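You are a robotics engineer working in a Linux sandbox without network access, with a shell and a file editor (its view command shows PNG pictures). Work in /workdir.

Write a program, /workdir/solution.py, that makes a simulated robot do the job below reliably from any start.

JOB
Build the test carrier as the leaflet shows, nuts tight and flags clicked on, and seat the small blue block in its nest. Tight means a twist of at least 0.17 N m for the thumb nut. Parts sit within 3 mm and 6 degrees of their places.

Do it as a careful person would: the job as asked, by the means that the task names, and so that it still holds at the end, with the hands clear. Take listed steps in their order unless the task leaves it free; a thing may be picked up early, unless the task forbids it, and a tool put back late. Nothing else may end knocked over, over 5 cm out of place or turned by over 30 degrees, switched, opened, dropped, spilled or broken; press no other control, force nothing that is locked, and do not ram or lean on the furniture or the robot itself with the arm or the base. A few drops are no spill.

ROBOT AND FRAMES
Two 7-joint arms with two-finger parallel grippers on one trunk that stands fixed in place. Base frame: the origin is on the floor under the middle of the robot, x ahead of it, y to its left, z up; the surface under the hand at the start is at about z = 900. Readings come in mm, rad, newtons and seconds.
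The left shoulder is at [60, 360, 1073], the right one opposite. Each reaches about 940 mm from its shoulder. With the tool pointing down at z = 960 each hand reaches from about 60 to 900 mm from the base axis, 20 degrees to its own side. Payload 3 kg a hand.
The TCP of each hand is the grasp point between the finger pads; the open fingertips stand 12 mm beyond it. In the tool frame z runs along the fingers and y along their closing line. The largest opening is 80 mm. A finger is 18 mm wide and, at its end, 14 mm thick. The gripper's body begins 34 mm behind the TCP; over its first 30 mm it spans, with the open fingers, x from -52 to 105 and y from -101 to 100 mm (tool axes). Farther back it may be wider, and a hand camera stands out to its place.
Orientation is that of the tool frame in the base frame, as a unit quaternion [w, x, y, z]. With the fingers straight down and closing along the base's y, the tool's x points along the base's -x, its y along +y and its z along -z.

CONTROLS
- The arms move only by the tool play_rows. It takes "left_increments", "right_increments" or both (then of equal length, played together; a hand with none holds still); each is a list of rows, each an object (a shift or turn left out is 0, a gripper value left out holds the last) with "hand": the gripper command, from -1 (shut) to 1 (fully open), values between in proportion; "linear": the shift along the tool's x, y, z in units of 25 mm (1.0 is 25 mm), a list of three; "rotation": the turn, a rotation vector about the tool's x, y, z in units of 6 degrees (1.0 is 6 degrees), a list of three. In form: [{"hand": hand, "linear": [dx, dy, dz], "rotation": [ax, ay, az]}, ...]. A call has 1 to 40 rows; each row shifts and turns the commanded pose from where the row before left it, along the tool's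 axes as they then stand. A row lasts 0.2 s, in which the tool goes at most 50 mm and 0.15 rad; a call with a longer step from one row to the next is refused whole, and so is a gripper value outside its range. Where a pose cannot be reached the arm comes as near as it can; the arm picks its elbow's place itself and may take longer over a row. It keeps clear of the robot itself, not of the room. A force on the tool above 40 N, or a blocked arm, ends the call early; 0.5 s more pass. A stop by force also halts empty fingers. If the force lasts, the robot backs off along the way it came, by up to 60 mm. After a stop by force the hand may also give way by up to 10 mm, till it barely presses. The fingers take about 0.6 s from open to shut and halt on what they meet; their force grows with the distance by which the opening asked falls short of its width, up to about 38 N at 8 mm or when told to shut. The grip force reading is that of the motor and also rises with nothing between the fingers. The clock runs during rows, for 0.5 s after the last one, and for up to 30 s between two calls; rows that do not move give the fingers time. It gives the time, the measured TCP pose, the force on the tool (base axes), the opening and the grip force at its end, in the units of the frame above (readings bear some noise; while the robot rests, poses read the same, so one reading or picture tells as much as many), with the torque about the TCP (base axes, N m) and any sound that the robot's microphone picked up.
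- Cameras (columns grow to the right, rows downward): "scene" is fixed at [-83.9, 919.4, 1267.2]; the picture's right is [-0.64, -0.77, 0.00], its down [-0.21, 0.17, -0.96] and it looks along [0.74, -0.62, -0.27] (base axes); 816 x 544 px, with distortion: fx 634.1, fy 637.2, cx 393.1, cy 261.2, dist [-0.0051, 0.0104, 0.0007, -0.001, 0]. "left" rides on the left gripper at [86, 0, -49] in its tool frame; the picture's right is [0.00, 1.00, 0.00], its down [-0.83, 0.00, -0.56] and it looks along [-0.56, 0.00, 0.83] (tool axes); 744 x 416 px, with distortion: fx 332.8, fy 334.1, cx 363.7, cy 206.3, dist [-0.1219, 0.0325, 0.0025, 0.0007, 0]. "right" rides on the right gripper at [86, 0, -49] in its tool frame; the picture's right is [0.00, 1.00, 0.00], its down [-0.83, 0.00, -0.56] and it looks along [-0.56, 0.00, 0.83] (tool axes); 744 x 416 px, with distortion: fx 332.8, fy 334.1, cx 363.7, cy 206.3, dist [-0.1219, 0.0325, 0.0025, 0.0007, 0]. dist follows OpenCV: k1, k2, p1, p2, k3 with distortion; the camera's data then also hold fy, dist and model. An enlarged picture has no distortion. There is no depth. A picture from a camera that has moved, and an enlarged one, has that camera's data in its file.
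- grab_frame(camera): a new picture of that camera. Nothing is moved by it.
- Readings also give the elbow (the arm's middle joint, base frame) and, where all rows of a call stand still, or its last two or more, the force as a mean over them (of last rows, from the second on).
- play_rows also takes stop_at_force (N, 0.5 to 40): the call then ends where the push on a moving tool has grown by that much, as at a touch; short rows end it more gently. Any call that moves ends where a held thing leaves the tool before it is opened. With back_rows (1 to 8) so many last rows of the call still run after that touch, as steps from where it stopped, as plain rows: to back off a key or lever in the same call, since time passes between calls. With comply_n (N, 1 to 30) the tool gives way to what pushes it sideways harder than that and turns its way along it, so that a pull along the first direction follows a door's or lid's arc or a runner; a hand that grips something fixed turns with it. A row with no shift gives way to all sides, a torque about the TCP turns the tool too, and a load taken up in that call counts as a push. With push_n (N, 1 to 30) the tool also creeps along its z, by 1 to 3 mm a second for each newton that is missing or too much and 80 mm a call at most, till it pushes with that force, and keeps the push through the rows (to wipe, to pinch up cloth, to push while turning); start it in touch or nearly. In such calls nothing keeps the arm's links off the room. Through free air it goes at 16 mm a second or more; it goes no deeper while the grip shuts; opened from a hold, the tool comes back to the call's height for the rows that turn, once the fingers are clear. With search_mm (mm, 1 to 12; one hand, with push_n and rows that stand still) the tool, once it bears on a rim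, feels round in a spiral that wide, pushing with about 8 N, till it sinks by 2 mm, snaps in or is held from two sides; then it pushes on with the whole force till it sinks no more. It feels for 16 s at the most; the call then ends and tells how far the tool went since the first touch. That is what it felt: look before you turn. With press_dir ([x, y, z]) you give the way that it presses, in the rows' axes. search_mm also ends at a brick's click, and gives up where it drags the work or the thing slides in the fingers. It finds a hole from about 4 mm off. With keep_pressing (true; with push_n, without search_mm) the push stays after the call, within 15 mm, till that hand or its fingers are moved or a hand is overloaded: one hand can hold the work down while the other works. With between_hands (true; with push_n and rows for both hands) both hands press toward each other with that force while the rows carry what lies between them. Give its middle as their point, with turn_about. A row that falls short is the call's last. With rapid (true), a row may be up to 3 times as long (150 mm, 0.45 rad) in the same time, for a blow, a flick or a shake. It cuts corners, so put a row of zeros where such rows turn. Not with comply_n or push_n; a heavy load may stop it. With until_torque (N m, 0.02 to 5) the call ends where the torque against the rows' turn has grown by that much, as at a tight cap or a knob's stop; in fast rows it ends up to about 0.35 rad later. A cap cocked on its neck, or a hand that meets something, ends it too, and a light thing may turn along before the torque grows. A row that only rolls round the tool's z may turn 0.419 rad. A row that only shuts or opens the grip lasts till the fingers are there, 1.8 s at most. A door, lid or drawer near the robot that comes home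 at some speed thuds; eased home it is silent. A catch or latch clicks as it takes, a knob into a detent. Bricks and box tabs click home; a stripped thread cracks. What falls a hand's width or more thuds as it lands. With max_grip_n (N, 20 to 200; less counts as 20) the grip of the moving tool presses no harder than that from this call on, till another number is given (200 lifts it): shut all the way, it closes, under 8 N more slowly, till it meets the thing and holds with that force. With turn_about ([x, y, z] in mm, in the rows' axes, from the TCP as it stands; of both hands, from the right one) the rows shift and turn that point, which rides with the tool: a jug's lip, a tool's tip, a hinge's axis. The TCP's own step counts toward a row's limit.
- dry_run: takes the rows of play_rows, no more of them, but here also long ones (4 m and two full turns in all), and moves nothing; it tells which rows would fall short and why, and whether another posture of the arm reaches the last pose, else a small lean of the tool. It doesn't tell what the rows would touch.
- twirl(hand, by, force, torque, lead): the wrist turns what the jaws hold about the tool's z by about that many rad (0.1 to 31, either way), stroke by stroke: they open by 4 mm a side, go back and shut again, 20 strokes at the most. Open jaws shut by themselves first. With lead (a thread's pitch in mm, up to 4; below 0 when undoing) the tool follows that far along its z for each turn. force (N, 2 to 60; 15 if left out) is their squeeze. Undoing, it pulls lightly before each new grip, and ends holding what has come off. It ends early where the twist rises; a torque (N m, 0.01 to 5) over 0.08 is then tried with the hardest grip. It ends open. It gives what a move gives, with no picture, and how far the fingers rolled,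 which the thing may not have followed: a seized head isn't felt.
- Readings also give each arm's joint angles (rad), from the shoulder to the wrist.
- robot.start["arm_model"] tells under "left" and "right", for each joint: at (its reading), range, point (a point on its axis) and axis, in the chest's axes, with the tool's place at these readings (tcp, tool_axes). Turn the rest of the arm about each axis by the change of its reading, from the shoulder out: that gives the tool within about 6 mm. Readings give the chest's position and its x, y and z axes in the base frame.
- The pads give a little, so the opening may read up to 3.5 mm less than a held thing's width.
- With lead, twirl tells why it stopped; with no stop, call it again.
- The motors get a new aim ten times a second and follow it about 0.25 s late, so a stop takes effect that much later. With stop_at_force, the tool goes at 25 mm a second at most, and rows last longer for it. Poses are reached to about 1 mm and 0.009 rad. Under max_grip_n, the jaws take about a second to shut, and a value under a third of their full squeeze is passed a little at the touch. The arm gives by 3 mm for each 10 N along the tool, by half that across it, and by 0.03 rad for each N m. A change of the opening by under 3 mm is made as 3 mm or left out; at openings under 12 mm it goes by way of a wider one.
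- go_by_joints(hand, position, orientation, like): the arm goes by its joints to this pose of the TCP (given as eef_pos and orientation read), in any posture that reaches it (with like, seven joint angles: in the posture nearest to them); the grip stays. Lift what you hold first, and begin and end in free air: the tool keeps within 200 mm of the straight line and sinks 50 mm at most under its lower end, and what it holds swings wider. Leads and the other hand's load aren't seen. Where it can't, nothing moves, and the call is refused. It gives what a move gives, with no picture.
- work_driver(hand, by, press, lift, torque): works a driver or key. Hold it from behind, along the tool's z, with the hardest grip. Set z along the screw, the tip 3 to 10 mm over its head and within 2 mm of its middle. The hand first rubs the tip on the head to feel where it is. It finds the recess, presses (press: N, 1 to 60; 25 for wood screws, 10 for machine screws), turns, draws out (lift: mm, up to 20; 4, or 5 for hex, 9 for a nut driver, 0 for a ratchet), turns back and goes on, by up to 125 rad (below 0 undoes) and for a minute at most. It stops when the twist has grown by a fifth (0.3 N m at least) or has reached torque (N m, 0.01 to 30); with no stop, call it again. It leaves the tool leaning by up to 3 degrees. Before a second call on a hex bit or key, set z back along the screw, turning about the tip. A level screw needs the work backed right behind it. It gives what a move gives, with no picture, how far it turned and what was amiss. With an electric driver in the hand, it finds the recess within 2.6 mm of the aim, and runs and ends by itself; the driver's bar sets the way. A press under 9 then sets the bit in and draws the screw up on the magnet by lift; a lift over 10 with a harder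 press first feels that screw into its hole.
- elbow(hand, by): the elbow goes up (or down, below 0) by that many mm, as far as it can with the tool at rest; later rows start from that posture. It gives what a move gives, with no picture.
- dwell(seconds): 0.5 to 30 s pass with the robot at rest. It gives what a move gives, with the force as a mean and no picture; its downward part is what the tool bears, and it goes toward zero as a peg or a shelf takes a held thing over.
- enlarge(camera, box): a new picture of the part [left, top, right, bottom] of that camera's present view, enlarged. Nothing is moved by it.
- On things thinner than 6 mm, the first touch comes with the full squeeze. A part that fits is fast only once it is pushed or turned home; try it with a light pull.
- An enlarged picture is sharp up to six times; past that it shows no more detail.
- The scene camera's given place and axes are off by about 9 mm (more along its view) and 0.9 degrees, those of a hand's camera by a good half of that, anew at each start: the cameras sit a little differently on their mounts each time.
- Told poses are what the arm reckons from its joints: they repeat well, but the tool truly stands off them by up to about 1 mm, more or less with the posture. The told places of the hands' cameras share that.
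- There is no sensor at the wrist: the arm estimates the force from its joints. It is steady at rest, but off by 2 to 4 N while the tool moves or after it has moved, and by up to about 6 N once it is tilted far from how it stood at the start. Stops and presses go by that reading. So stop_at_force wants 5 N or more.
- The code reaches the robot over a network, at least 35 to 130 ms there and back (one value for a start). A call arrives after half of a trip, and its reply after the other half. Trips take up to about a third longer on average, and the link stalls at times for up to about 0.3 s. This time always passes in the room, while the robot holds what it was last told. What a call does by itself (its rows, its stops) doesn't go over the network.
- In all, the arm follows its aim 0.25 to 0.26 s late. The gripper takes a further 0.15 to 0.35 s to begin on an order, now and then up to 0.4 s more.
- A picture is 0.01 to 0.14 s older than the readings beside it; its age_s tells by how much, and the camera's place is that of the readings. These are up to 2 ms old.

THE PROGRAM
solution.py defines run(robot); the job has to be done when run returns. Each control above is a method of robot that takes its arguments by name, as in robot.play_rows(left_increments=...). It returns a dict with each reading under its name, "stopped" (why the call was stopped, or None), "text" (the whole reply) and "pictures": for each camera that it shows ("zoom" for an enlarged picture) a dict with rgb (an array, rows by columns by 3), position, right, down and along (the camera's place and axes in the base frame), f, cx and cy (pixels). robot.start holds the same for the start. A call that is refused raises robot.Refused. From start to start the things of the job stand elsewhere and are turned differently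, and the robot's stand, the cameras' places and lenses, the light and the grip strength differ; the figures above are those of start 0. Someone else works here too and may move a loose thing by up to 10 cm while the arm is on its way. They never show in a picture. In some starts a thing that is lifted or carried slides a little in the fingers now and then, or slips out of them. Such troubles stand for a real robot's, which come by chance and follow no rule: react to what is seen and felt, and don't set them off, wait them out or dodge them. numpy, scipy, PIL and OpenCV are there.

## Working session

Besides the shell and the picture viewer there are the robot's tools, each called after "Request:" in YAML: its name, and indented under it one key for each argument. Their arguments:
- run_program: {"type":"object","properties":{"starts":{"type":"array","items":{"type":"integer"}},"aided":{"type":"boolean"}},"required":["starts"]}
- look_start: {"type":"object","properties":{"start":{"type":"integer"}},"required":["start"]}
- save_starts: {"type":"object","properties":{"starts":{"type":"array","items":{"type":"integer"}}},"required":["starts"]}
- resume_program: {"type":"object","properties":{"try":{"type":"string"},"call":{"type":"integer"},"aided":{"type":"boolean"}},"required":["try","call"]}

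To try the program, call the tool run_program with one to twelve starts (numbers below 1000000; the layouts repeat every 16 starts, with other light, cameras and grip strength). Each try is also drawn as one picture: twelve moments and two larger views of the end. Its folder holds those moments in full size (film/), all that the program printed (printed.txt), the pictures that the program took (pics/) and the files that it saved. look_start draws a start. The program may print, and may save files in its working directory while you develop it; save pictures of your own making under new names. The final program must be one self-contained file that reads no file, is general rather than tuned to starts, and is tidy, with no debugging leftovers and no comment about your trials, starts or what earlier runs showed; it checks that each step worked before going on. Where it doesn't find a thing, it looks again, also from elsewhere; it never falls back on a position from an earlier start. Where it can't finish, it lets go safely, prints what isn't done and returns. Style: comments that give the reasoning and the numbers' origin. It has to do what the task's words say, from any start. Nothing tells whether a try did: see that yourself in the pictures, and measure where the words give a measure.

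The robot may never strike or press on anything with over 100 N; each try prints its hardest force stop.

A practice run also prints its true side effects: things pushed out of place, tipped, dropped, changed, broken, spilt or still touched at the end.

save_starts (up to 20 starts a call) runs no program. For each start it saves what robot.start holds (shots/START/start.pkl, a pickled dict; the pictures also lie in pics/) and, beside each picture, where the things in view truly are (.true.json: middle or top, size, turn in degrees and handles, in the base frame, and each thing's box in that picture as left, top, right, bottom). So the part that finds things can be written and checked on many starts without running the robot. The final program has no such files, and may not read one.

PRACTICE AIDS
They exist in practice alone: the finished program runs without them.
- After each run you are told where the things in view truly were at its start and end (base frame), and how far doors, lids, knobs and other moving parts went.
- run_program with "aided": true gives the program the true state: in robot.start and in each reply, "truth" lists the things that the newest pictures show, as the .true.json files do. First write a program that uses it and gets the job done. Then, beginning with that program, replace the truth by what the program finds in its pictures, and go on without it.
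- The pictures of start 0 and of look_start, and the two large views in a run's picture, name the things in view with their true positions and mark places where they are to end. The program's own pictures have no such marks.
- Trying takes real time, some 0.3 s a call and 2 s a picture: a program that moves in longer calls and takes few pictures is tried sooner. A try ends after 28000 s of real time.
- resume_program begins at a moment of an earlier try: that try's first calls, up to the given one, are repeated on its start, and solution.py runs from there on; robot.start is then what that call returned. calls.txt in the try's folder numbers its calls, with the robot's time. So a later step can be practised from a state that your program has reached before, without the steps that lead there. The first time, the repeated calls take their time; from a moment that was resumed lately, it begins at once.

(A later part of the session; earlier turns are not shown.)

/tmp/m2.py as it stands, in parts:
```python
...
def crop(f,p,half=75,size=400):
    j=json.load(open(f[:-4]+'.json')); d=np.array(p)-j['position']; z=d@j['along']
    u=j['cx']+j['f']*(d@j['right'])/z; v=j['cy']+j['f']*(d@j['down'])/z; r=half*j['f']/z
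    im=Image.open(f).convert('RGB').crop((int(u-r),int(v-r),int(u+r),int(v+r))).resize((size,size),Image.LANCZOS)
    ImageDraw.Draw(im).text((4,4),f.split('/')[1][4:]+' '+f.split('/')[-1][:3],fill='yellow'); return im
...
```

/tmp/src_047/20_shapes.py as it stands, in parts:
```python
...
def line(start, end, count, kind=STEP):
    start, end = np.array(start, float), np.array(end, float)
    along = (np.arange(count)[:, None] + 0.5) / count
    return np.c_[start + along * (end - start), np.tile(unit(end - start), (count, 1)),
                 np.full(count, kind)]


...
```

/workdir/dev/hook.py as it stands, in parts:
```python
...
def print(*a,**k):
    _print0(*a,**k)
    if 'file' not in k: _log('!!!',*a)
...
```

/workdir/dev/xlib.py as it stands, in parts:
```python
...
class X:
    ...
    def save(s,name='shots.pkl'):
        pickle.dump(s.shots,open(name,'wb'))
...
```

View /tmp/m2.png

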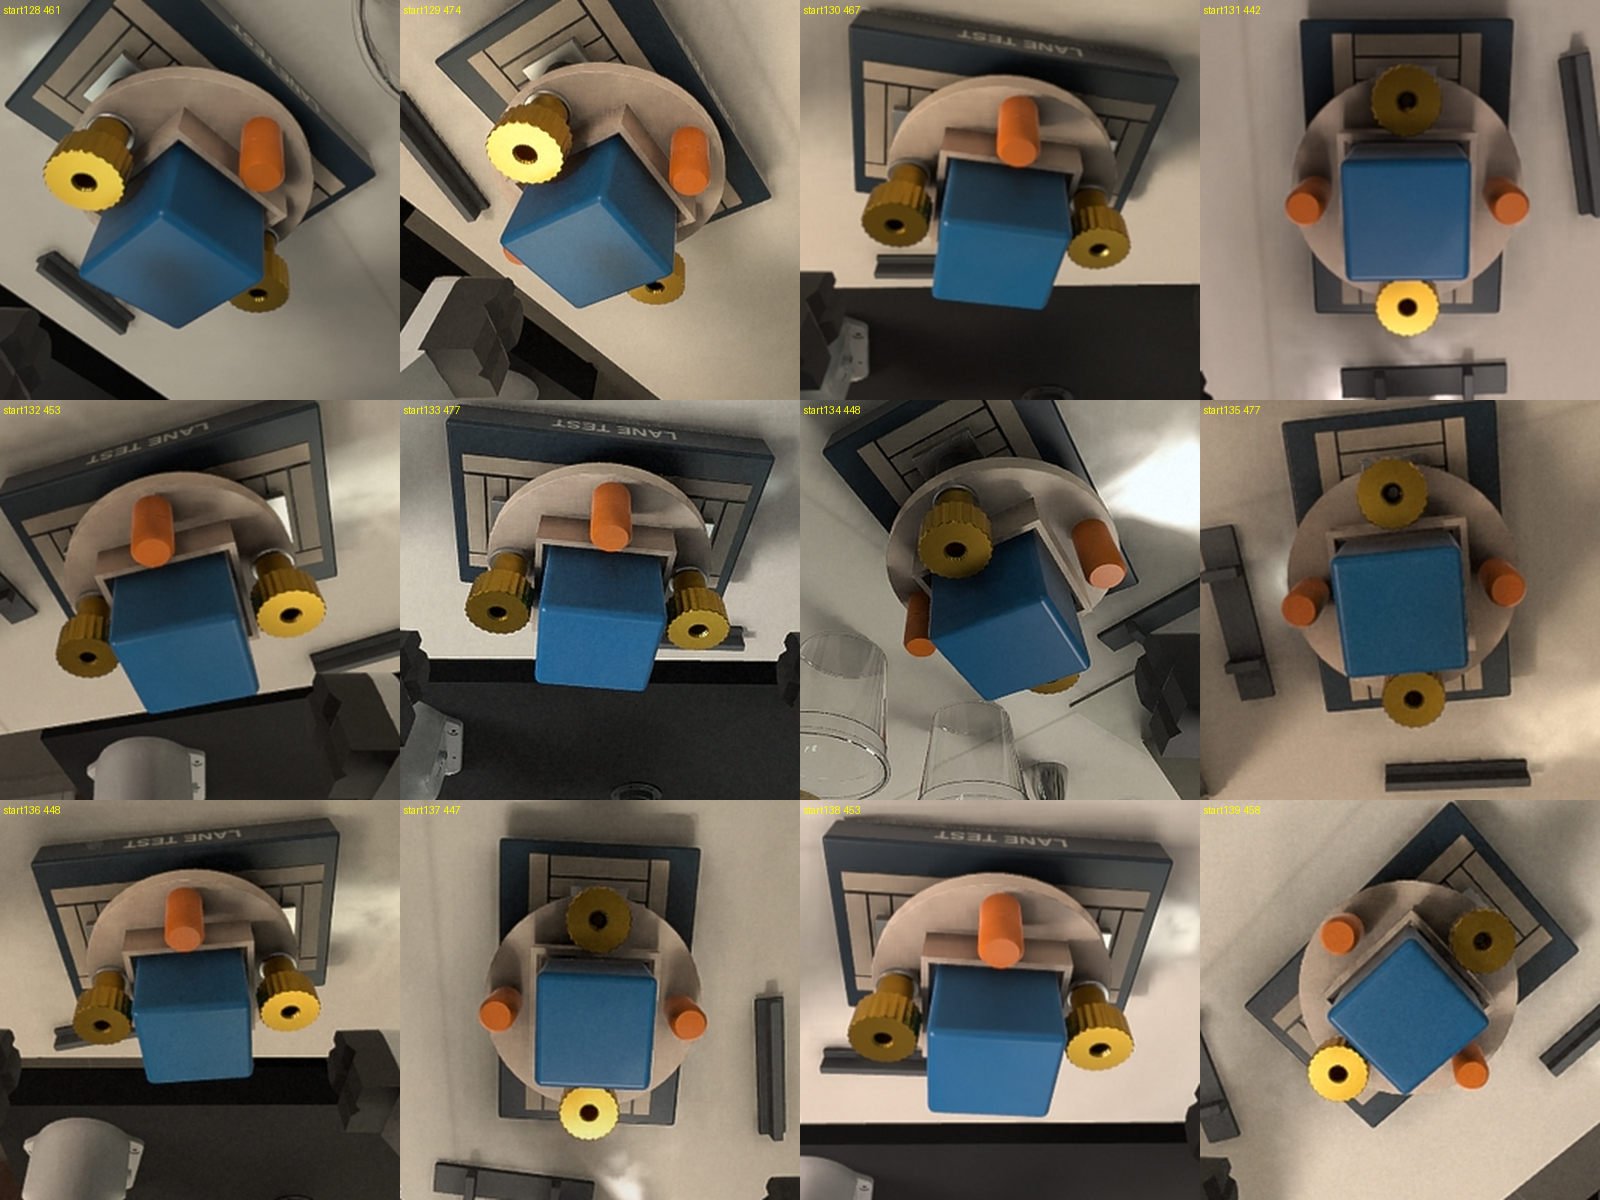

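View /tmp/m3.png

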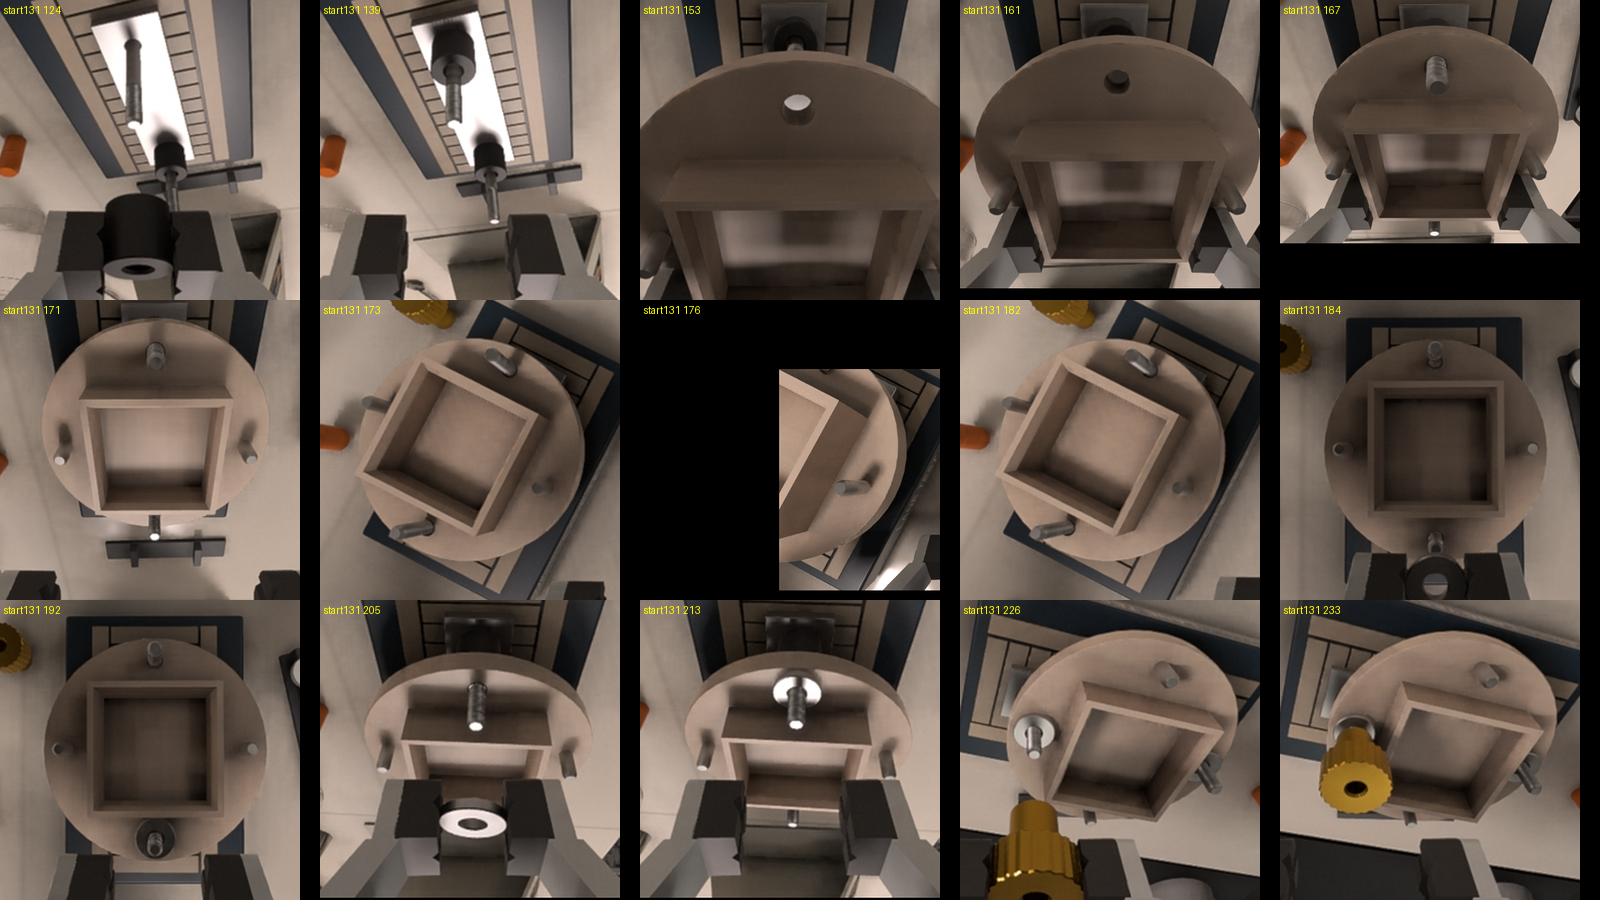

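```bash
cd /workdir; sed -n 171,248p src/40_arm.py; awk 'NR>1{printf "%s:%.1f%s ", $1, $2-p, ($4=="enlarge"?"L":($4=="twirl"?"T":""))} {p=$2}' runs/047_start138/calls.txt | fold -w 200
```

```text
    def play(self, rows, **options):
        """Plays rows, in as many calls as they need, and gives the last reply."""
        for first in range(0, len(rows), 40):
            reply = self.call('play_rows', **{self.side + '_increments': rows[first:first + 40]}, **options)
            if reply['stopped']:
                break
        return reply

    def rows_through(self, poses):
        steps = [inverse(before) @ after for before, after in itertools.pairwise([self.aim] + poses)]
        return [{'linear': list(step[:3, 3] / 25),
                 'rotation': list(Rotation.from_matrix(step[:3, :3]).as_rotvec(degrees=True) / 6)} for step in steps]

    def follow(self, poses, opening=None, stop_at=None):
        """Goes through the poses, one to a row. With stop_at it ends at a push of so many
        newtons; without, it has to get there."""
        rows = self.rows_through(poses)
        if opening is not None:
            rows[0]['hand'] = opening / 40 - 1
        # The arm lags: two still rows let it come to rest.
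        reply = self.play(rows, stop_at_force=stop_at) if stop_at else self.play(rows + [{}, {}])
        if stop_at and reply['stopped']:   # the robot's aim is then the point of the way that the tool has reached
            nearest = min(poses, key=lambda pose: np.linalg.norm((pose - self.pose)[:3, 3]))
            self.aim = raised(nearest, self.pose[2, 3] - nearest[2, 3])
            return reply
        miss = np.linalg.norm((self.pose - poses[-1])[:3, 3])
        if reply['stopped'] or miss > 8:
            self.aim = self.pose
            self.knocks += bool(reply['stopped'])   # a second one shows that things are not as they are thought to be
            kind = DeadEnd if self.knocks > 1 else Trouble
            raise kind(f"the {self.side} hand stopped {miss:.0f} mm short ({reply['stopped'] or 'no force stop'})")
        self.aim = poses[-1]
        return reply

    def move(self, *goals, speed=200, **how):
        """Goes straight from goal to goal, at speed mm/s."""
        poses = [self.aim]
        for goal in goals:
            poses += self.between(poses[-1], goal, speed / 5, 7)
        return self.follow(poses[1:], **how)

    def glide(self, *goals, **how):
        """A move from free air. It counts from where the tool is, which takes out the arm's error."""
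        self.aim = self.pose
        return self.move(*goals, **how)

    def wipe(self, goal, push):
        """Goes to the goal at 15 mm/s, pressing down with so many newtons on what is under the hand."""
        rows = self.rows_through(self.between(self.aim, goal, 3, 7))
        self.play(rows, push_n=push, press_dir=list(-self.aim[2, :3]))
        self.aim = self.pose

    def roll(self, angle, lead=0.0):
        """Turns the tool about its z, and follows a thread of this pitch."""
        count = int(abs(angle) / 23) + 1   # a row may roll by 24 degrees
        return self.follow([self.aim @ turn('z', angle * k / count) @ shift(z=lead * angle / 360 * k / count)
                            for k in range(1, count + 1)])

    @property
    def is_twisted(self):
        """On long ways the first and third joints can turn against each other, till they near their limits."""
        first, _, third, *_ = self.readings[self.side + '_joint angles']
        return abs(first - third) > 2   # rad; at the limits it is over 5

    def untwist(self):
        """Takes on the posture that the arm had at the start, with the tool where it is."""
        position, orientation = (self.readings[self.side + key] for key in ('_eef_pos', '_orientation'))
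        self.call('go_by_joints', hand=self.side, position=position, orientation=orientation,
                  like=self.robot.start[self.side + '_joint angles'])
        self.aim = self.pose

    def grip(self, opening):
        return self.play([{'hand': opening / 40 - 1}])

    def look(self):
        """A picture from the hand's camera. An enlarged one comes without distortion."""
        picture = self.call('enlarge', camera=self.side, box=FULL_FRAME)['pictures']['zoom']
        return View(picture, self.pose, self.camera, self.opening)
2:1.1 3:3.2 4:1.3 5:0.0L 6:1.8 7:0.1L 8:2.0 9:0.0L 10:2.0 11:0.0L 12:5.2 13:2.6 14:0.1L 15:1.7 16:0.1L 17:2.0 18:0.0L 19:1.8 20:0.0L 21:8.5 22:0.0L 23:2.8 24:0.1L 25:5.0 26:0.0L 27:4.9 28:4.6 29:0.0L 
30:2.8 31:0.1L 32:5.8 33:0.0L 34:14.9 35:0.1L 36:1.6 37:3.5 38:0.1L 39:1.2 40:1.3 41:1.7 42:4.3 43:0.1L 44:3.2 45:0.0L 46:1.8 47:0.1L 48:1.6 49:1.7 50:1.2 51:0.7 52:5.4 53:5.4 54:1.3 55:0.0L 56:1.2 57
:5.4 58:5.3 59:1.4 60:0.0L 61:0.8 62:1.1 63:1.8 64:0.0L 65:3.6 66:0.0L 67:1.3 68:4.2 69:0.1L 70:1.1 71:1.4 72:1.1 73:5.0 74:0.0L 75:2.0 76:0.1L 77:1.8 78:1.2 79:1.5 80:1.4 81:5.3 82:5.4 83:1.9 84:1.2 
85:1.9 86:0.1L 87:12.3 88:0.0L 89:1.3 90:4.5 91:0.1L 92:1.1 93:1.4 94:1.0 95:5.2 96:0.0L 97:3.1 98:0.1L 99:2.1 100:1.1 101:1.6 102:1.3 103:5.4 104:5.4 105:1.9 106:1.2 107:1.9 108:0.1L 109:1.9 110:0.0L
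 111:1.2 112:4.2 113:0.0L 114:1.2 115:1.4 116:2.0 117:5.0 118:0.0L 119:3.5 120:0.1L 121:2.1 122:1.3 123:0.7 124:5.4 125:5.4 126:1.3 127:0.0L 128:1.7 129:5.3 130:5.4 131:1.3 132:0.0L 133:1.4 134:1.5 13
5:1.7 136:0.1L 137:12.0 138:0.1L 139:1.2 140:3.5 141:0.1L 142:1.2 143:1.3 144:1.2 145:4.4 146:0.0L 147:2.2 148:0.1L 149:1.8 150:1.1 151:1.6 152:0.7 153:1.2 154:1.5 155:0.1L 156:1.9 157:0.1L 158:1.2 15
9:3.6 160:0.0L 161:1.2 162:1.3 163:1.2 164:4.4 165:0.0L 166:2.8 167:0.1L 168:1.8 169:1.1 170:1.6 171:1.0 172:1.2 173:1.5 174:0.0L 175:1.6 176:0.0L 177:2.9 178:0.0L 179:2.9 180:0.0L 181:2.0 182:0.0L 18
3:1.3 184:4.1 185:0.0L 186:1.2 187:1.4 188:1.1 189:5.0 190:0.0L 191:2.9 192:0.0L 193:1.8 194:1.2 195:1.6 196:1.1 197:1.0 198:1.5 199:0.1L 200:1.9 201:0.0L 202:2.2 203:1.2 204:1.1 205:3.6 206:1.1 207:3
.6 208:1.2 209:1.1 210:3.6 211:0.9 212:3.6 213:1.1 214:1.2 215:3.5 216:1.0 217:3.5 218:1.2 219:1.2 220:3.5 221:1.8 222:3.5 223:1.2 224:1.2 225:3.5 226:1.2 227:3.5 228:1.2 229:0.9 230:3.6 231:0.9 232:3
.6 233:1.1 234:1.0 235:3.5 236:1.0 237:3.5 238:1.2 239:1.1 240:2.3 241:1.9 242:1.6 243:3.5 244:41.1T 245:1.5 246:0.1L 247:8.6 248:3.6 249:0.0L 250:1.2 251:4.1 252:0.1L 253:1.2 254:1.3 255:1.2 256:5.0 
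257:0.0L 258:3.5 259:0.0L 260:1.8 261:1.2 262:1.5 263:1.0 264:1.1 265:1.6 266:0.0L 267:6.0 268:0.0L 269:2.2 270:1.2 271:1.1 272:3.6 273:1.8 274:3.6 275:1.1 276:1.0 277:3.6 278:1.1 279:3.6 280:1.1 281:
1.2 282:3.5 283:1.5 284:3.5 285:1.2 286:1.1 287:3.6 288:1.5 289:3.5 290:1.2 291:1.1 292:3.6 293:1.1 294:3.6 295:1.1 296:1.2 297:3.5 298:1.5 299:3.5 300:1.2 301:1.1 302:3.6 303:1.6 304:3.5 305:1.2 306:
1.1 307:1.6 308:1.4 309:1.6 310:3.5 311:27.0T 312:1.6 313:0.0L 314:2.0 315:0.1L 316:1.3 317:4.1 318:0.1L 319:1.2 320:1.3 321:1.2 322:4.9 323:0.1L 324:2.8 325:0.1L 326:2.0 327:1.2 328:1.5 329:1.0 330:0
.9 331:1.6 332:0.0L 333:1.3 334:0.0L 335:2.2 336:1.1 337:4.8 338:1.6 339:0.0L 340:3.3 341:0.0L 342:1.2 343:4.2 344:0.0L 345:1.4 346:1.4 347:0.9 348:5.0 349:0.0L 350:3.0 351:0.1L 352:2.0 353:1.1 354:1.
6 355:0.9 356:1.2 357:1.6 358:0.0L 359:1.4 360:0.1L 361:2.2 362:1.1 363:4.9 364:1.5 365:0.1L 366:9.9 367:8.2 368:0.0L 369:1.3 370:4.1 371:0.1L 372:1.1 373:1.4 374:1.6 375:5.0 376:0.0L 377:3.9 378:0.0L
 379:1.8 380:1.2 381:1.6 382:1.3 383:0.1L 384:1.3 385:1.2 386:1.5 387:0.1L 388:1.7 389:0.0L 390:0.1L 391:1.8 392:0.0L 393:2.9 394:0.0L 395:5.1 396:0.0L 397:0.2L 398:0.2L 399:0.1L 400:2.4 401:0.1L 402:
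2.9 403:0.0L 404:2.8 405:0.1L 406:0.2L 407:8.1 
```

```bash
cd /workdir; cat > solution.py <<'E'
def run(robot):
    print('\n'.join(line for line in robot.start['text'].split('\n') if not line.startswith(('right_', 'chest', 'left_joint', 'left_elbow'))))
    print('stopped:', robot.start.get('stopped'))
E
```

```text
(no output)
```

Request:
resume_program:
  try: "047_start138"
  call: 244

```text
start 138: the program ran to its end; ended at 504 s after 0 calls; force stops 1, the hardest at 40 N; side effects: none; picture: runs/048_start138/film.png
truly, at the start (base frame, mm): belt jig middle [672.0, 73.0, 935.0], turned 86.0 degrees; belt bracket middle [560.0, 248.0, 915.0], turned -27.0 degrees; carrier puck middle [574.0, -92.0, 912.0], turned 78.0 degrees; spacer middle [730.0, 183.0, 908.0], turned 86.0 degrees; washer middle [562.0, 168.0, 914.0], turned -93.0 degrees; spacer middle [845.0, 72.0, 908.0], turned 154.0 degrees; washer middle [559.0, 114.0, 914.0], turned -93.0 degrees; small block middle [769.0, 38.0, 922.0], turned -11.0 degrees; thumb nut middle [642.0, -204.0, 913.0], turned 8.0 degrees; sensor flag middle [720.0, -37.0, 913.0], turned -110.0 degrees; thumb nut middle [672.0, -48.0, 913.0], turned -14.0 degrees; sensor flag middle [552.0, 56.0, 913.0], turned -61.0 degrees; parts rest middle [560.0, 248.0, 906.0], turned -27.0 degrees; carrier leaflet middle [629.0, 528.0, 1033.0], turned -90.0 degrees; parts rest middle [560.0, 141.0, 906.0], turned -3.0 degrees; plastic cup middle [800.0, 270.0, 938.0], turned -90.0 degrees
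truly, at the end (base frame, mm): belt jig middle [672.0, 73.0, 935.0], turned 86.0 degrees; belt bracket middle [672.0, 74.0, 926.0], turned -94.0 degrees; carrier puck middle [672.0, 74.0, 957.0], turned 86.0 degrees; spacer middle [675.0, 114.0, 937.0], turned 98.0 degrees; washer middle [670.0, 33.0, 955.0], turned -93.0 degrees; spacer middle [670.0, 33.0, 937.0], turned 148.0 degrees; washer middle [675.0, 113.0, 955.0], turned -114.0 degrees; small block middle [769.0, 38.0, 922.0], turned -11.0 degrees; thumb nut middle [642.0, -204.0, 913.0], turned 8.0 degrees; sensor flag middle [720.0, -37.0, 913.0], turned -110.0 degrees; thumb nut middle [675.0, 113.0, 970.0], turned -26.0 degrees; sensor flag middle [552.0, 56.0, 913.0], turned -61.0 degrees; parts rest middle [560.0, 141.0, 906.0], turned -3.0 degrees; plastic cup middle [810.0, 150.0, 938.0], turned -90.0 degrees; parts rest middle [560.0, 248.0, 906.0], turned -27.0 degrees; plastic cup middle [800.0, 270.0, 938.0], turned -90.0 degrees
truly, parts that move: main switch turns from 0 (shut) to 90 (open) degrees: 0 at the start, 0 to 0 on the way, 0 at the end; sugar syrup pump slides from 0 (shut) to 13 (open) mm: -0 at the start, -0 to -0 on the way, -0 at the end
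clock: 504.0
left_eef_pos: [674.7, 113.4, 984.7]
left_orientation: [0.0, 0.976, -0.219, 0.001]
left_ft_force: [-0.4, 0.1, -1.0]
left_mean force: [-0.39, 0.27, -0.97]
left_wrist_torque: [-0.05, 0.07, -0.1]
left_width: 37.5
left_finger_force: 0.0
stops so far: 1, the hardest at 40 N
fingers rolled: 4.625
strokes: 6
stopped: the twist at the wrist rose to the torque asked for
stopped: the twist at the wrist rose to the torque asked for
```

Request:
resume_program:
  try: "047_start138"
  call: 201

```text
start 138: the program ran to its end; ended at 376 s after 0 calls; force stops 1, the hardest at 40 N; side effects: none; picture: runs/049_start138/film.png
truly, at the start (base frame, mm): belt jig middle [672.0, 73.0, 935.0], turned 86.0 degrees; belt bracket middle [560.0, 248.0, 915.0], turned -27.0 degrees; carrier puck middle [574.0, -92.0, 912.0], turned 78.0 degrees; spacer middle [730.0, 183.0, 908.0], turned 86.0 degrees; washer middle [562.0, 168.0, 914.0], turned -93.0 degrees; spacer middle [845.0, 72.0, 908.0], turned 154.0 degrees; washer middle [559.0, 114.0, 914.0], turned -93.0 degrees; small block middle [769.0, 38.0, 922.0], turned -11.0 degrees; thumb nut middle [642.0, -204.0, 913.0], turned 8.0 degrees; sensor flag middle [720.0, -37.0, 913.0], turned -110.0 degrees; thumb nut middle [672.0, -48.0, 913.0], turned -14.0 degrees; sensor flag middle [552.0, 56.0, 913.0], turned -61.0 degrees; parts rest middle [560.0, 248.0, 906.0], turned -27.0 degrees; carrier leaflet middle [629.0, 528.0, 1033.0], turned -90.0 degrees; parts rest middle [560.0, 141.0, 906.0], turned -3.0 degrees; plastic cup middle [800.0, 270.0, 938.0], turned -90.0 degrees
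truly, at the end (base frame, mm): belt jig middle [672.0, 73.0, 935.0], turned 86.0 degrees; belt bracket middle [672.0, 73.0, 926.0], turned -94.0 degrees; carrier puck middle [672.0, 74.0, 957.0], turned 86.0 degrees; spacer middle [674.0, 113.0, 937.0], turned 98.0 degrees; washer middle [670.0, 33.0, 955.0], turned -93.0 degrees; spacer middle [670.0, 33.0, 937.0], turned 148.0 degrees; washer middle [675.0, 113.0, 955.0], turned -113.0 degrees; small block middle [769.0, 38.0, 922.0], turned -11.0 degrees; thumb nut middle [642.0, -204.0, 913.0], turned 8.0 degrees; sensor flag middle [720.0, -37.0, 913.0], turned -110.0 degrees; thumb nut middle [675.0, 113.0, 976.0], turned -3.0 degrees; sensor flag middle [552.0, 56.0, 913.0], turned -61.0 degrees; plastic cup middle [810.0, 150.0, 938.0], turned -90.0 degrees; parts rest middle [560.0, 141.0, 906.0], turned -3.0 degrees; parts rest middle [560.0, 248.0, 906.0], turned -27.0 degrees; plastic cup middle [800.0, 270.0, 938.0], turned -90.0 degrees
truly, parts that move: main switch turns from 0 (shut) to 90 (open) degrees: 0 at the start, 0 to 0 on the way, 0 at the end; sugar syrup pump slides from 0 (shut) to 13 (open) mm: -0 at the start, -0 to -0 on the way, -0 at the end
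0.88 times; it has an f, cx and cy of its own
stopped: None
```

Request:
resume_program:
  try: "047_start138"
  call: 107

```text
start 138: the program ran to its end; ended at 223 s after 0 calls; force stops 1, the hardest at 40 N; side effects: none; picture: runs/050_start138/film.png
truly, at the start (base frame, mm): belt jig middle [672.0, 73.0, 935.0], turned 86.0 degrees; belt bracket middle [560.0, 248.0, 915.0], turned -27.0 degrees; carrier puck middle [574.0, -92.0, 912.0], turned 78.0 degrees; spacer middle [730.0, 183.0, 908.0], turned 86.0 degrees; washer middle [562.0, 168.0, 914.0], turned -93.0 degrees; spacer middle [845.0, 72.0, 908.0], turned 154.0 degrees; washer middle [559.0, 114.0, 914.0], turned -93.0 degrees; small block middle [769.0, 38.0, 922.0], turned -11.0 degrees; thumb nut middle [642.0, -204.0, 913.0], turned 8.0 degrees; sensor flag middle [720.0, -37.0, 913.0], turned -110.0 degrees; thumb nut middle [672.0, -48.0, 913.0], turned -14.0 degrees; sensor flag middle [552.0, 56.0, 913.0], turned -61.0 degrees; parts rest middle [560.0, 248.0, 906.0], turned -27.0 degrees; carrier leaflet middle [629.0, 528.0, 1033.0], turned -90.0 degrees; parts rest middle [560.0, 141.0, 906.0], turned -3.0 degrees; plastic cup middle [800.0, 270.0, 938.0], turned -90.0 degrees
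truly, at the end (base frame, mm): belt jig middle [672.0, 73.0, 935.0], turned 86.0 degrees; belt bracket middle [672.0, 73.0, 926.0], turned -94.0 degrees; carrier puck middle [574.0, -92.0, 912.0], turned 78.0 degrees; spacer middle [674.0, 113.0, 937.0], turned 98.0 degrees; washer middle [562.0, 168.0, 914.0], turned -93.0 degrees; spacer middle [670.0, 33.0, 937.0], turned 148.0 degrees; washer middle [559.0, 114.0, 914.0], turned -93.0 degrees; small block middle [769.0, 38.0, 922.0], turned -11.0 degrees; thumb nut middle [642.0, -204.0, 913.0], turned 8.0 degrees; sensor flag middle [720.0, -37.0, 913.0], turned -110.0 degrees; thumb nut middle [672.0, -48.0, 913.0], turned -14.0 degrees; sensor flag middle [552.0, 56.0, 913.0], turned -61.0 degrees; parts rest middle [560.0, 141.0, 906.0], turned -3.0 degrees; plastic cup middle [810.0, 150.0, 938.0], turned -90.0 degrees; parts rest middle [560.0, 248.0, 906.0], turned -27.0 degrees; plastic cup middle [800.0, 270.0, 938.0], turned -90.0 degrees
truly, parts that move: main switch turns from 0 (shut) to 90 (open) degrees: 0 at the start, 0 to 0 on the way, 0 at the end; sugar syrup pump slides from 0 (shut) to 13 (open) mm: -0 at the start, -0 to -0 on the way, -0 at the end
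clock: 222.6
left_eef_pos: [666.0, 31.5, 1021.0]
left_orientation: [-0.03, 0.863, 0.489, 0.123]
left_ft_force: [1.2, -1.5, -2.0]
left_mean force: [1.46, -1.3, -1.63]
left_wrist_torque: [0.16, -0.03, -0.09]
left_width: 27.0
left_finger_force: 0.0
left joints allow a turn about the tool's z of: [2.443, -3.491]
stops so far: 1, the hardest at 40 N
stopped: None
```

Request:
resume_program:
  try: "047_start138"
  call: 63

```text
start 138: the program ran to its end; ended at 129 s after 0 calls; force stops 0; side effects: none; picture: runs/051_start138/film.png
truly, at the start (base frame, mm): belt jig middle [672.0, 73.0, 935.0], turned 86.0 degrees; belt bracket middle [560.0, 248.0, 915.0], turned -27.0 degrees; carrier puck middle [574.0, -92.0, 912.0], turned 78.0 degrees; spacer middle [730.0, 183.0, 908.0], turned 86.0 degrees; washer middle [562.0, 168.0, 914.0], turned -93.0 degrees; spacer middle [845.0, 72.0, 908.0], turned 154.0 degrees; washer middle [559.0, 114.0, 914.0], turned -93.0 degrees; small block middle [769.0, 38.0, 922.0], turned -11.0 degrees; thumb nut middle [642.0, -204.0, 913.0], turned 8.0 degrees; sensor flag middle [720.0, -37.0, 913.0], turned -110.0 degrees; thumb nut middle [672.0, -48.0, 913.0], turned -14.0 degrees; sensor flag middle [552.0, 56.0, 913.0], turned -61.0 degrees; parts rest middle [560.0, 248.0, 906.0], turned -27.0 degrees; carrier leaflet middle [629.0, 528.0, 1033.0], turned -90.0 degrees; parts rest middle [560.0, 141.0, 906.0], turned -3.0 degrees; plastic cup middle [800.0, 270.0, 938.0], turned -90.0 degrees
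truly, at the end (base frame, mm): belt jig middle [672.0, 73.0, 935.0], turned 86.0 degrees; belt bracket middle [672.0, 73.0, 926.0], turned -94.0 degrees; carrier puck middle [574.0, -92.0, 912.0], turned 78.0 degrees; spacer middle [730.0, 183.0, 908.0], turned 86.0 degrees; washer middle [562.0, 168.0, 914.0], turned -93.0 degrees; spacer middle [845.0, 72.0, 908.0], turned 154.0 degrees; washer middle [559.0, 114.0, 914.0], turned -93.0 degrees; small block middle [769.0, 38.0, 922.0], turned -11.0 degrees; thumb nut middle [642.0, -204.0, 913.0], turned 8.0 degrees; sensor flag middle [720.0, -37.0, 913.0], turned -110.0 degrees; thumb nut middle [672.0, -48.0, 913.0], turned -14.0 degrees; sensor flag middle [552.0, 56.0, 913.0], turned -61.0 degrees; parts rest middle [560.0, 141.0, 906.0], turned -3.0 degrees; plastic cup middle [810.0, 150.0, 938.0], turned -90.0 degrees; parts rest middle [560.0, 248.0, 906.0], turned -27.0 degrees; plastic cup middle [800.0, 270.0, 938.0], turned -90.0 degrees
truly, parts that move: main switch turns from 0 (shut) to 90 (open) degrees: 0 at the start, 0 to 0 on the way, 0 at the end
clock: 129.0
left_eef_pos: [670.4, 47.7, 1005.5]
left_orientation: [-0.263, 0.675, 0.632, 0.274]
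left_ft_force: [-0.6, 2.0, -1.0]
left_mean force: [-0.23, 2.16, -1.27]
left_wrist_torque: [-0.38, -0.33, -0.1]
left_width: 37.8
left_finger_force: 0.0
left joints allow a turn about the tool's z of: [2.793, -2.967]
stopped: None
```

Request:
resume_program:
  try: "047_start138"
  call: 41

```text
start 138: the program ran to its end; ended at 85 s after 0 calls; force stops 0; side effects: tc bracket is still touched; picture: runs/052_start138/film.png
truly, at the start (base frame, mm): belt jig middle [672.0, 73.0, 935.0], turned 86.0 degrees; belt bracket middle [560.0, 248.0, 915.0], turned -27.0 degrees; carrier puck middle [574.0, -92.0, 912.0], turned 78.0 degrees; spacer middle [730.0, 183.0, 908.0], turned 86.0 degrees; washer middle [562.0, 168.0, 914.0], turned -93.0 degrees; spacer middle [845.0, 72.0, 908.0], turned 154.0 degrees; washer middle [559.0, 114.0, 914.0], turned -93.0 degrees; small block middle [769.0, 38.0, 922.0], turned -11.0 degrees; thumb nut middle [642.0, -204.0, 913.0], turned 8.0 degrees; sensor flag middle [720.0, -37.0, 913.0], turned -110.0 degrees; thumb nut middle [672.0, -48.0, 913.0], turned -14.0 degrees; sensor flag middle [552.0, 56.0, 913.0], turned -61.0 degrees; parts rest middle [560.0, 248.0, 906.0], turned -27.0 degrees; carrier leaflet middle [629.0, 528.0, 1033.0], turned -90.0 degrees; parts rest middle [560.0, 141.0, 906.0], turned -3.0 degrees; plastic cup middle [800.0, 270.0, 938.0], turned -90.0 degrees
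truly, at the end (base frame, mm): belt jig middle [672.0, 73.0, 935.0], turned 86.0 degrees; belt bracket middle [560.0, 248.0, 915.0], turned -27.0 degrees; carrier puck middle [574.0, -92.0, 912.0], turned 78.0 degrees; spacer middle [730.0, 183.0, 908.0], turned 86.0 degrees; washer middle [562.0, 168.0, 914.0], turned -93.0 degrees; spacer middle [845.0, 72.0, 908.0], turned 154.0 degrees; washer middle [559.0, 114.0, 914.0], turned -93.0 degrees; small block middle [769.0, 38.0, 922.0], turned -11.0 degrees; thumb nut middle [642.0, -204.0, 913.0], turned 8.0 degrees; sensor flag middle [720.0, -37.0, 913.0], turned -110.0 degrees; thumb nut middle [672.0, -48.0, 913.0], turned -14.0 degrees; sensor flag middle [552.0, 56.0, 913.0], turned -61.0 degrees; parts rest middle [560.0, 248.0, 906.0], turned -27.0 degrees; parts rest middle [560.0, 141.0, 906.0], turned -3.0 degrees; plastic cup middle [800.0, 270.0, 938.0], turned -90.0 degrees; main switch middle [491.0, 100.0, 770.0], turned to 0.0 degrees (shut 0.0, open 90.0)
truly, parts that move: main switch turns from 0 (shut) to 90 (open) degrees: 0 at the start, 0 to 0 on the way, 0 at the end
clock: 85.2
left_eef_pos: [582.9, 236.0, 919.4]
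left_orientation: [-0.373, 0.22, 0.897, 0.09]
left_ft_force: [-0.2, -1.4, 0.5]
left_mean force: [-0.21, -1.52, 0.43]
left_wrist_torque: [0.1, -0.32, -0.31]
left_width: 27.6
left_finger_force: 32.1
left joints allow a turn about the tool's z of: [4.014, -2.967]
stopped: None
```

Request:
resume_program:
  try: "047_start138"
  call: 94

```text
start 138: the program ran to its end; ended at 192 s after 0 calls; force stops 1, the hardest at 40 N; side effects: tc spacer1 is still touched; picture: runs/053_start138/film.png
truly, at the start (base frame, mm): belt jig middle [672.0, 73.0, 935.0], turned 86.0 degrees; belt bracket middle [560.0, 248.0, 915.0], turned -27.0 degrees; carrier puck middle [574.0, -92.0, 912.0], turned 78.0 degrees; spacer middle [730.0, 183.0, 908.0], turned 86.0 degrees; washer middle [562.0, 168.0, 914.0], turned -93.0 degrees; spacer middle [845.0, 72.0, 908.0], turned 154.0 degrees; washer middle [559.0, 114.0, 914.0], turned -93.0 degrees; small block middle [769.0, 38.0, 922.0], turned -11.0 degrees; thumb nut middle [642.0, -204.0, 913.0], turned 8.0 degrees; sensor flag middle [720.0, -37.0, 913.0], turned -110.0 degrees; thumb nut middle [672.0, -48.0, 913.0], turned -14.0 degrees; sensor flag middle [552.0, 56.0, 913.0], turned -61.0 degrees; parts rest middle [560.0, 248.0, 906.0], turned -27.0 degrees; carrier leaflet middle [629.0, 528.0, 1033.0], turned -90.0 degrees; parts rest middle [560.0, 141.0, 906.0], turned -3.0 degrees; plastic cup middle [800.0, 270.0, 938.0], turned -90.0 degrees
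truly, at the end (base frame, mm): belt jig middle [672.0, 73.0, 935.0], turned 86.0 degrees; belt bracket middle [672.0, 73.0, 926.0], turned -94.0 degrees; carrier puck middle [574.0, -92.0, 912.0], turned 78.0 degrees; spacer middle [674.0, 113.0, 937.0], turned 98.0 degrees; washer middle [562.0, 168.0, 914.0], turned -93.0 degrees; spacer middle [847.0, 71.0, 909.0], turned 154.0 degrees; washer middle [559.0, 114.0, 914.0], turned -93.0 degrees; small block middle [769.0, 38.0, 922.0], turned -11.0 degrees; thumb nut middle [642.0, -204.0, 913.0], turned 8.0 degrees; sensor flag middle [720.0, -37.0, 913.0], turned -110.0 degrees; thumb nut middle [672.0, -48.0, 913.0], turned -14.0 degrees; sensor flag middle [552.0, 56.0, 913.0], turned -61.0 degrees; plastic cup middle [810.0, 150.0, 938.0], turned -90.0 degrees; plastic cup middle [800.0, 270.0, 938.0], turned -90.0 degrees; sugar syrup bottle middle [1040.0, 250.0, 992.0], turned -90.0 degrees; parts rest middle [560.0, 141.0, 906.0], turned -3.0 degrees
truly, parts that move: sugar syrup pump slides from 0 (shut) to 13 (open) mm: -0 at the start, -0 to -0 on the way, -0 at the end
clock: 192.3
left_eef_pos: [843.7, 69.9, 922.7]
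left_orientation: [0.006, 0.845, 0.515, 0.141]
left_ft_force: [0.8, -0.7, 1.7]
left_mean force: [0.09, -0.63, 3.09]
left_wrist_torque: [0.14, 0.17, 0.08]
left_width: 16.8
left_finger_force: 32.1
left joints allow a turn about the tool's z of: [2.094, -3.665]
stops so far: 1, the hardest at 40 N
stopped in row 1 (left hand): the force on the tool passed its limit at 40 N (the readings are from after the stop); the commanded pose is now the measured one
stopped: stopped in row 1 (left hand): the force on the tool passed its limit at 40 N (the readings are from after the stop); the commanded pose is now the measured one
```

```bash
cd /workdir; python3 - <<'E'
import glob,json
from PIL import Image,ImageDraw
d='runs/047_start138/'
calls=[l.split() for l in open(d+'calls.txt')]
en=[int(c[0]) for c in calls if c[-1]=='enlarge']
ps=sorted(glob.glob(d+'pics/*_zoom.png'))
sel=[(e,p) for e,p in zip(en,ps) if 64<=e<=108]
g=Image.new('RGB',(1600,900))
for k,(e,p) in enumerate(sel[:12]):
    i=Image.open(p).convert('RGB').crop((122,40,622,416)).resize((400,300)); ImageDraw.Draw(i).text((4,4),'call %d'%e,fill='yellow'); g.paste(i,(400*(k%4),300*(k//4)))
g.save('/tmp/g138.png')
E
```

```text
(no output)
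```

View /tmp/g138.png

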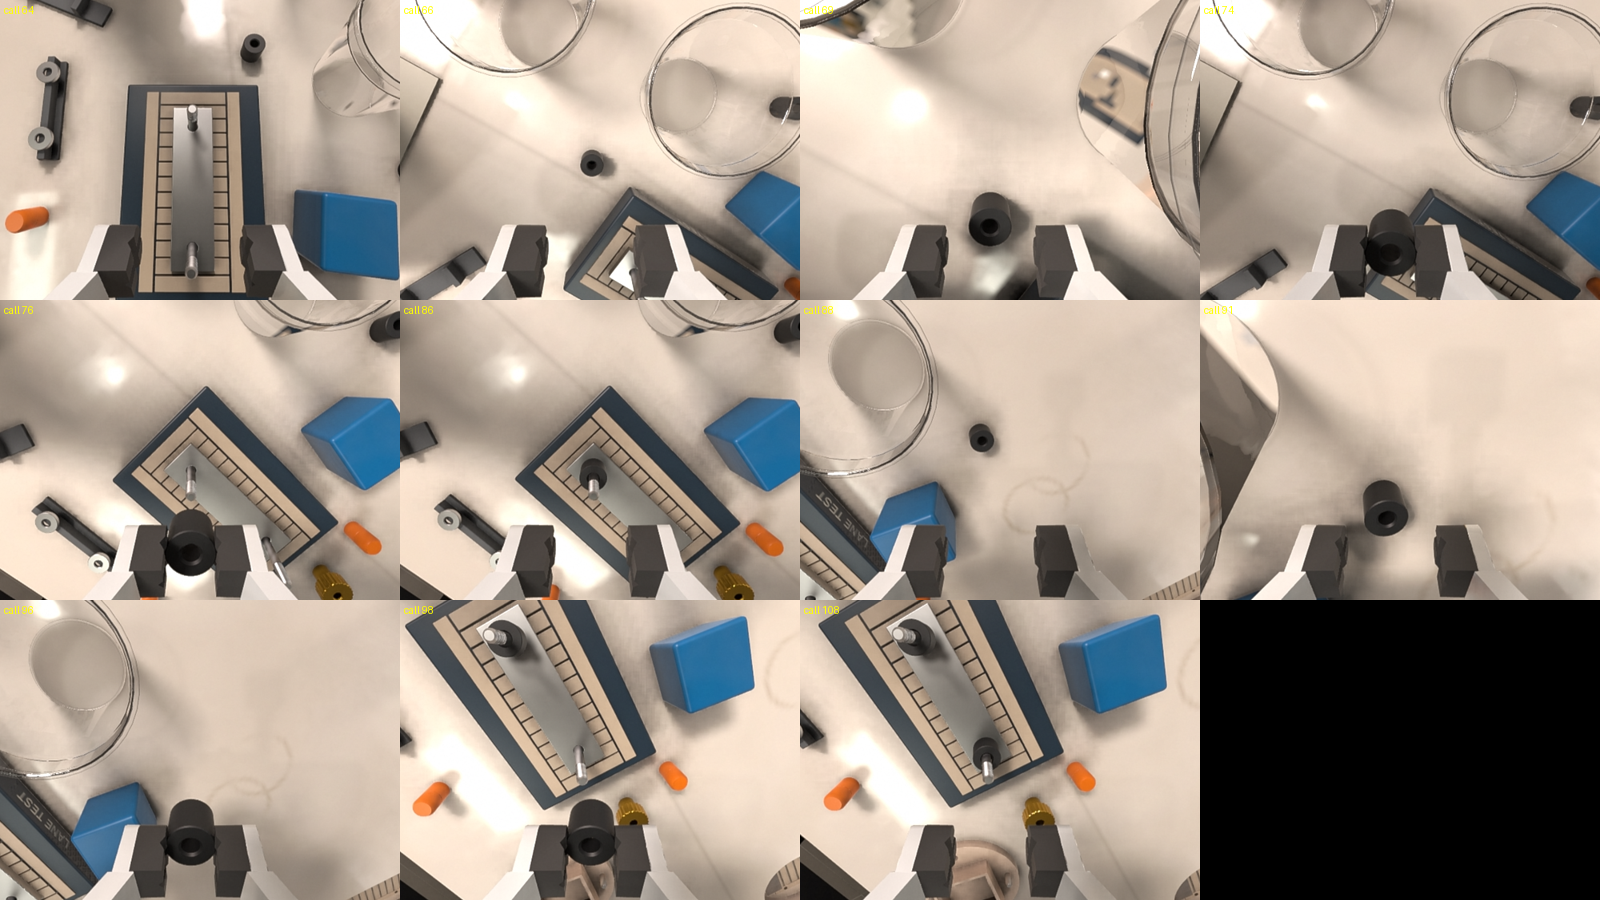

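```bash
cd /workdir; cp /tmp/solution_clean_047.py solution.py; md5sum solution.py runs/047_start1*/solution.py | cut -c1-32 | sort | uniq -c; python3 -m py_compile solution.py && echo compiles; sed -n 1,40p solution.py; grep -n -i "open(\|pickle\|truth\|imwrite\|debug\|trial\|earlier run\|start [0-9]\|TODO" solution.py; grep -n "print(" solution.py; grep -n "robot.start" solution.py; cat runs/047_start1*/printed.txt | sort | uniq -c
```

```text
     13 886879231df98d8cd7820098a8c5ca2a
compiles
"""Builds the leaflet's test carrier on the belt jig and seats the blue block in its nest.

Every thing on the counter is known by its shape alone. The hand cameras survey the counter,
and the shapes are found and fitted in their pictures. For each part the program then plans a
grasp that keeps the hand clear, looks again from close by, lifts the part, measures how it sits
in the fingers and where it has to go, lowers it by feel and checks the result in a new picture.

Lengths are in mm and angles in degrees, unless noted. A pose is a 4 x 4 matrix.
"""
import contextlib
import functools
import itertools
from typing import NamedTuple

import cv2
import numpy as np
from scipy.ndimage import binary_erosion, gaussian_filter1d, maximum_filter
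from scipy.spatial import KDTree
from scipy.spatial.transform import Rotation

COUNTER = 900.0   # height of the work surface


class Trouble(Exception):
    """A step has not worked; the text says what was seen or felt."""


class Slip(Trouble):
    """A part has left the fingers."""


class DeadEnd(Trouble):
    """Trying again would be in vain, or would do harm."""


# ------------------------------------------------------------------------------------ geometry

def shift(x=0.0, y=0.0, z=0.0):
    pose = np.eye(4)
    pose[:3, 3] = x, y, z
2068:                print(f'Setback: {trouble}.')
2105:        print('The carrier is built, its nuts are tight, its flags clicked on, and the block is in its nest.')
2107:        print(f'Stopped: {trouble}. Not done: {job.undone}.')
2111:        print(f'Not done: letting go and standing clear, as {trouble}.')
812:        model = robot.start['arm_model'][side]
988:                  like=self.robot.start[self.side + '_joint angles'])
1401:        readings = dict(robot.start)
      1 Setback: a part has slipped out of the right hand.
      1 Setback: the puck has not come along.
      2 Setback: the spacer has moved.
      1 Setback: the spacer has not come along.
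      1 Setback: the thumb nut has moved.
     12 The carrier is built, its nuts are tight, its flags clicked on, and the block is in its nest.
```

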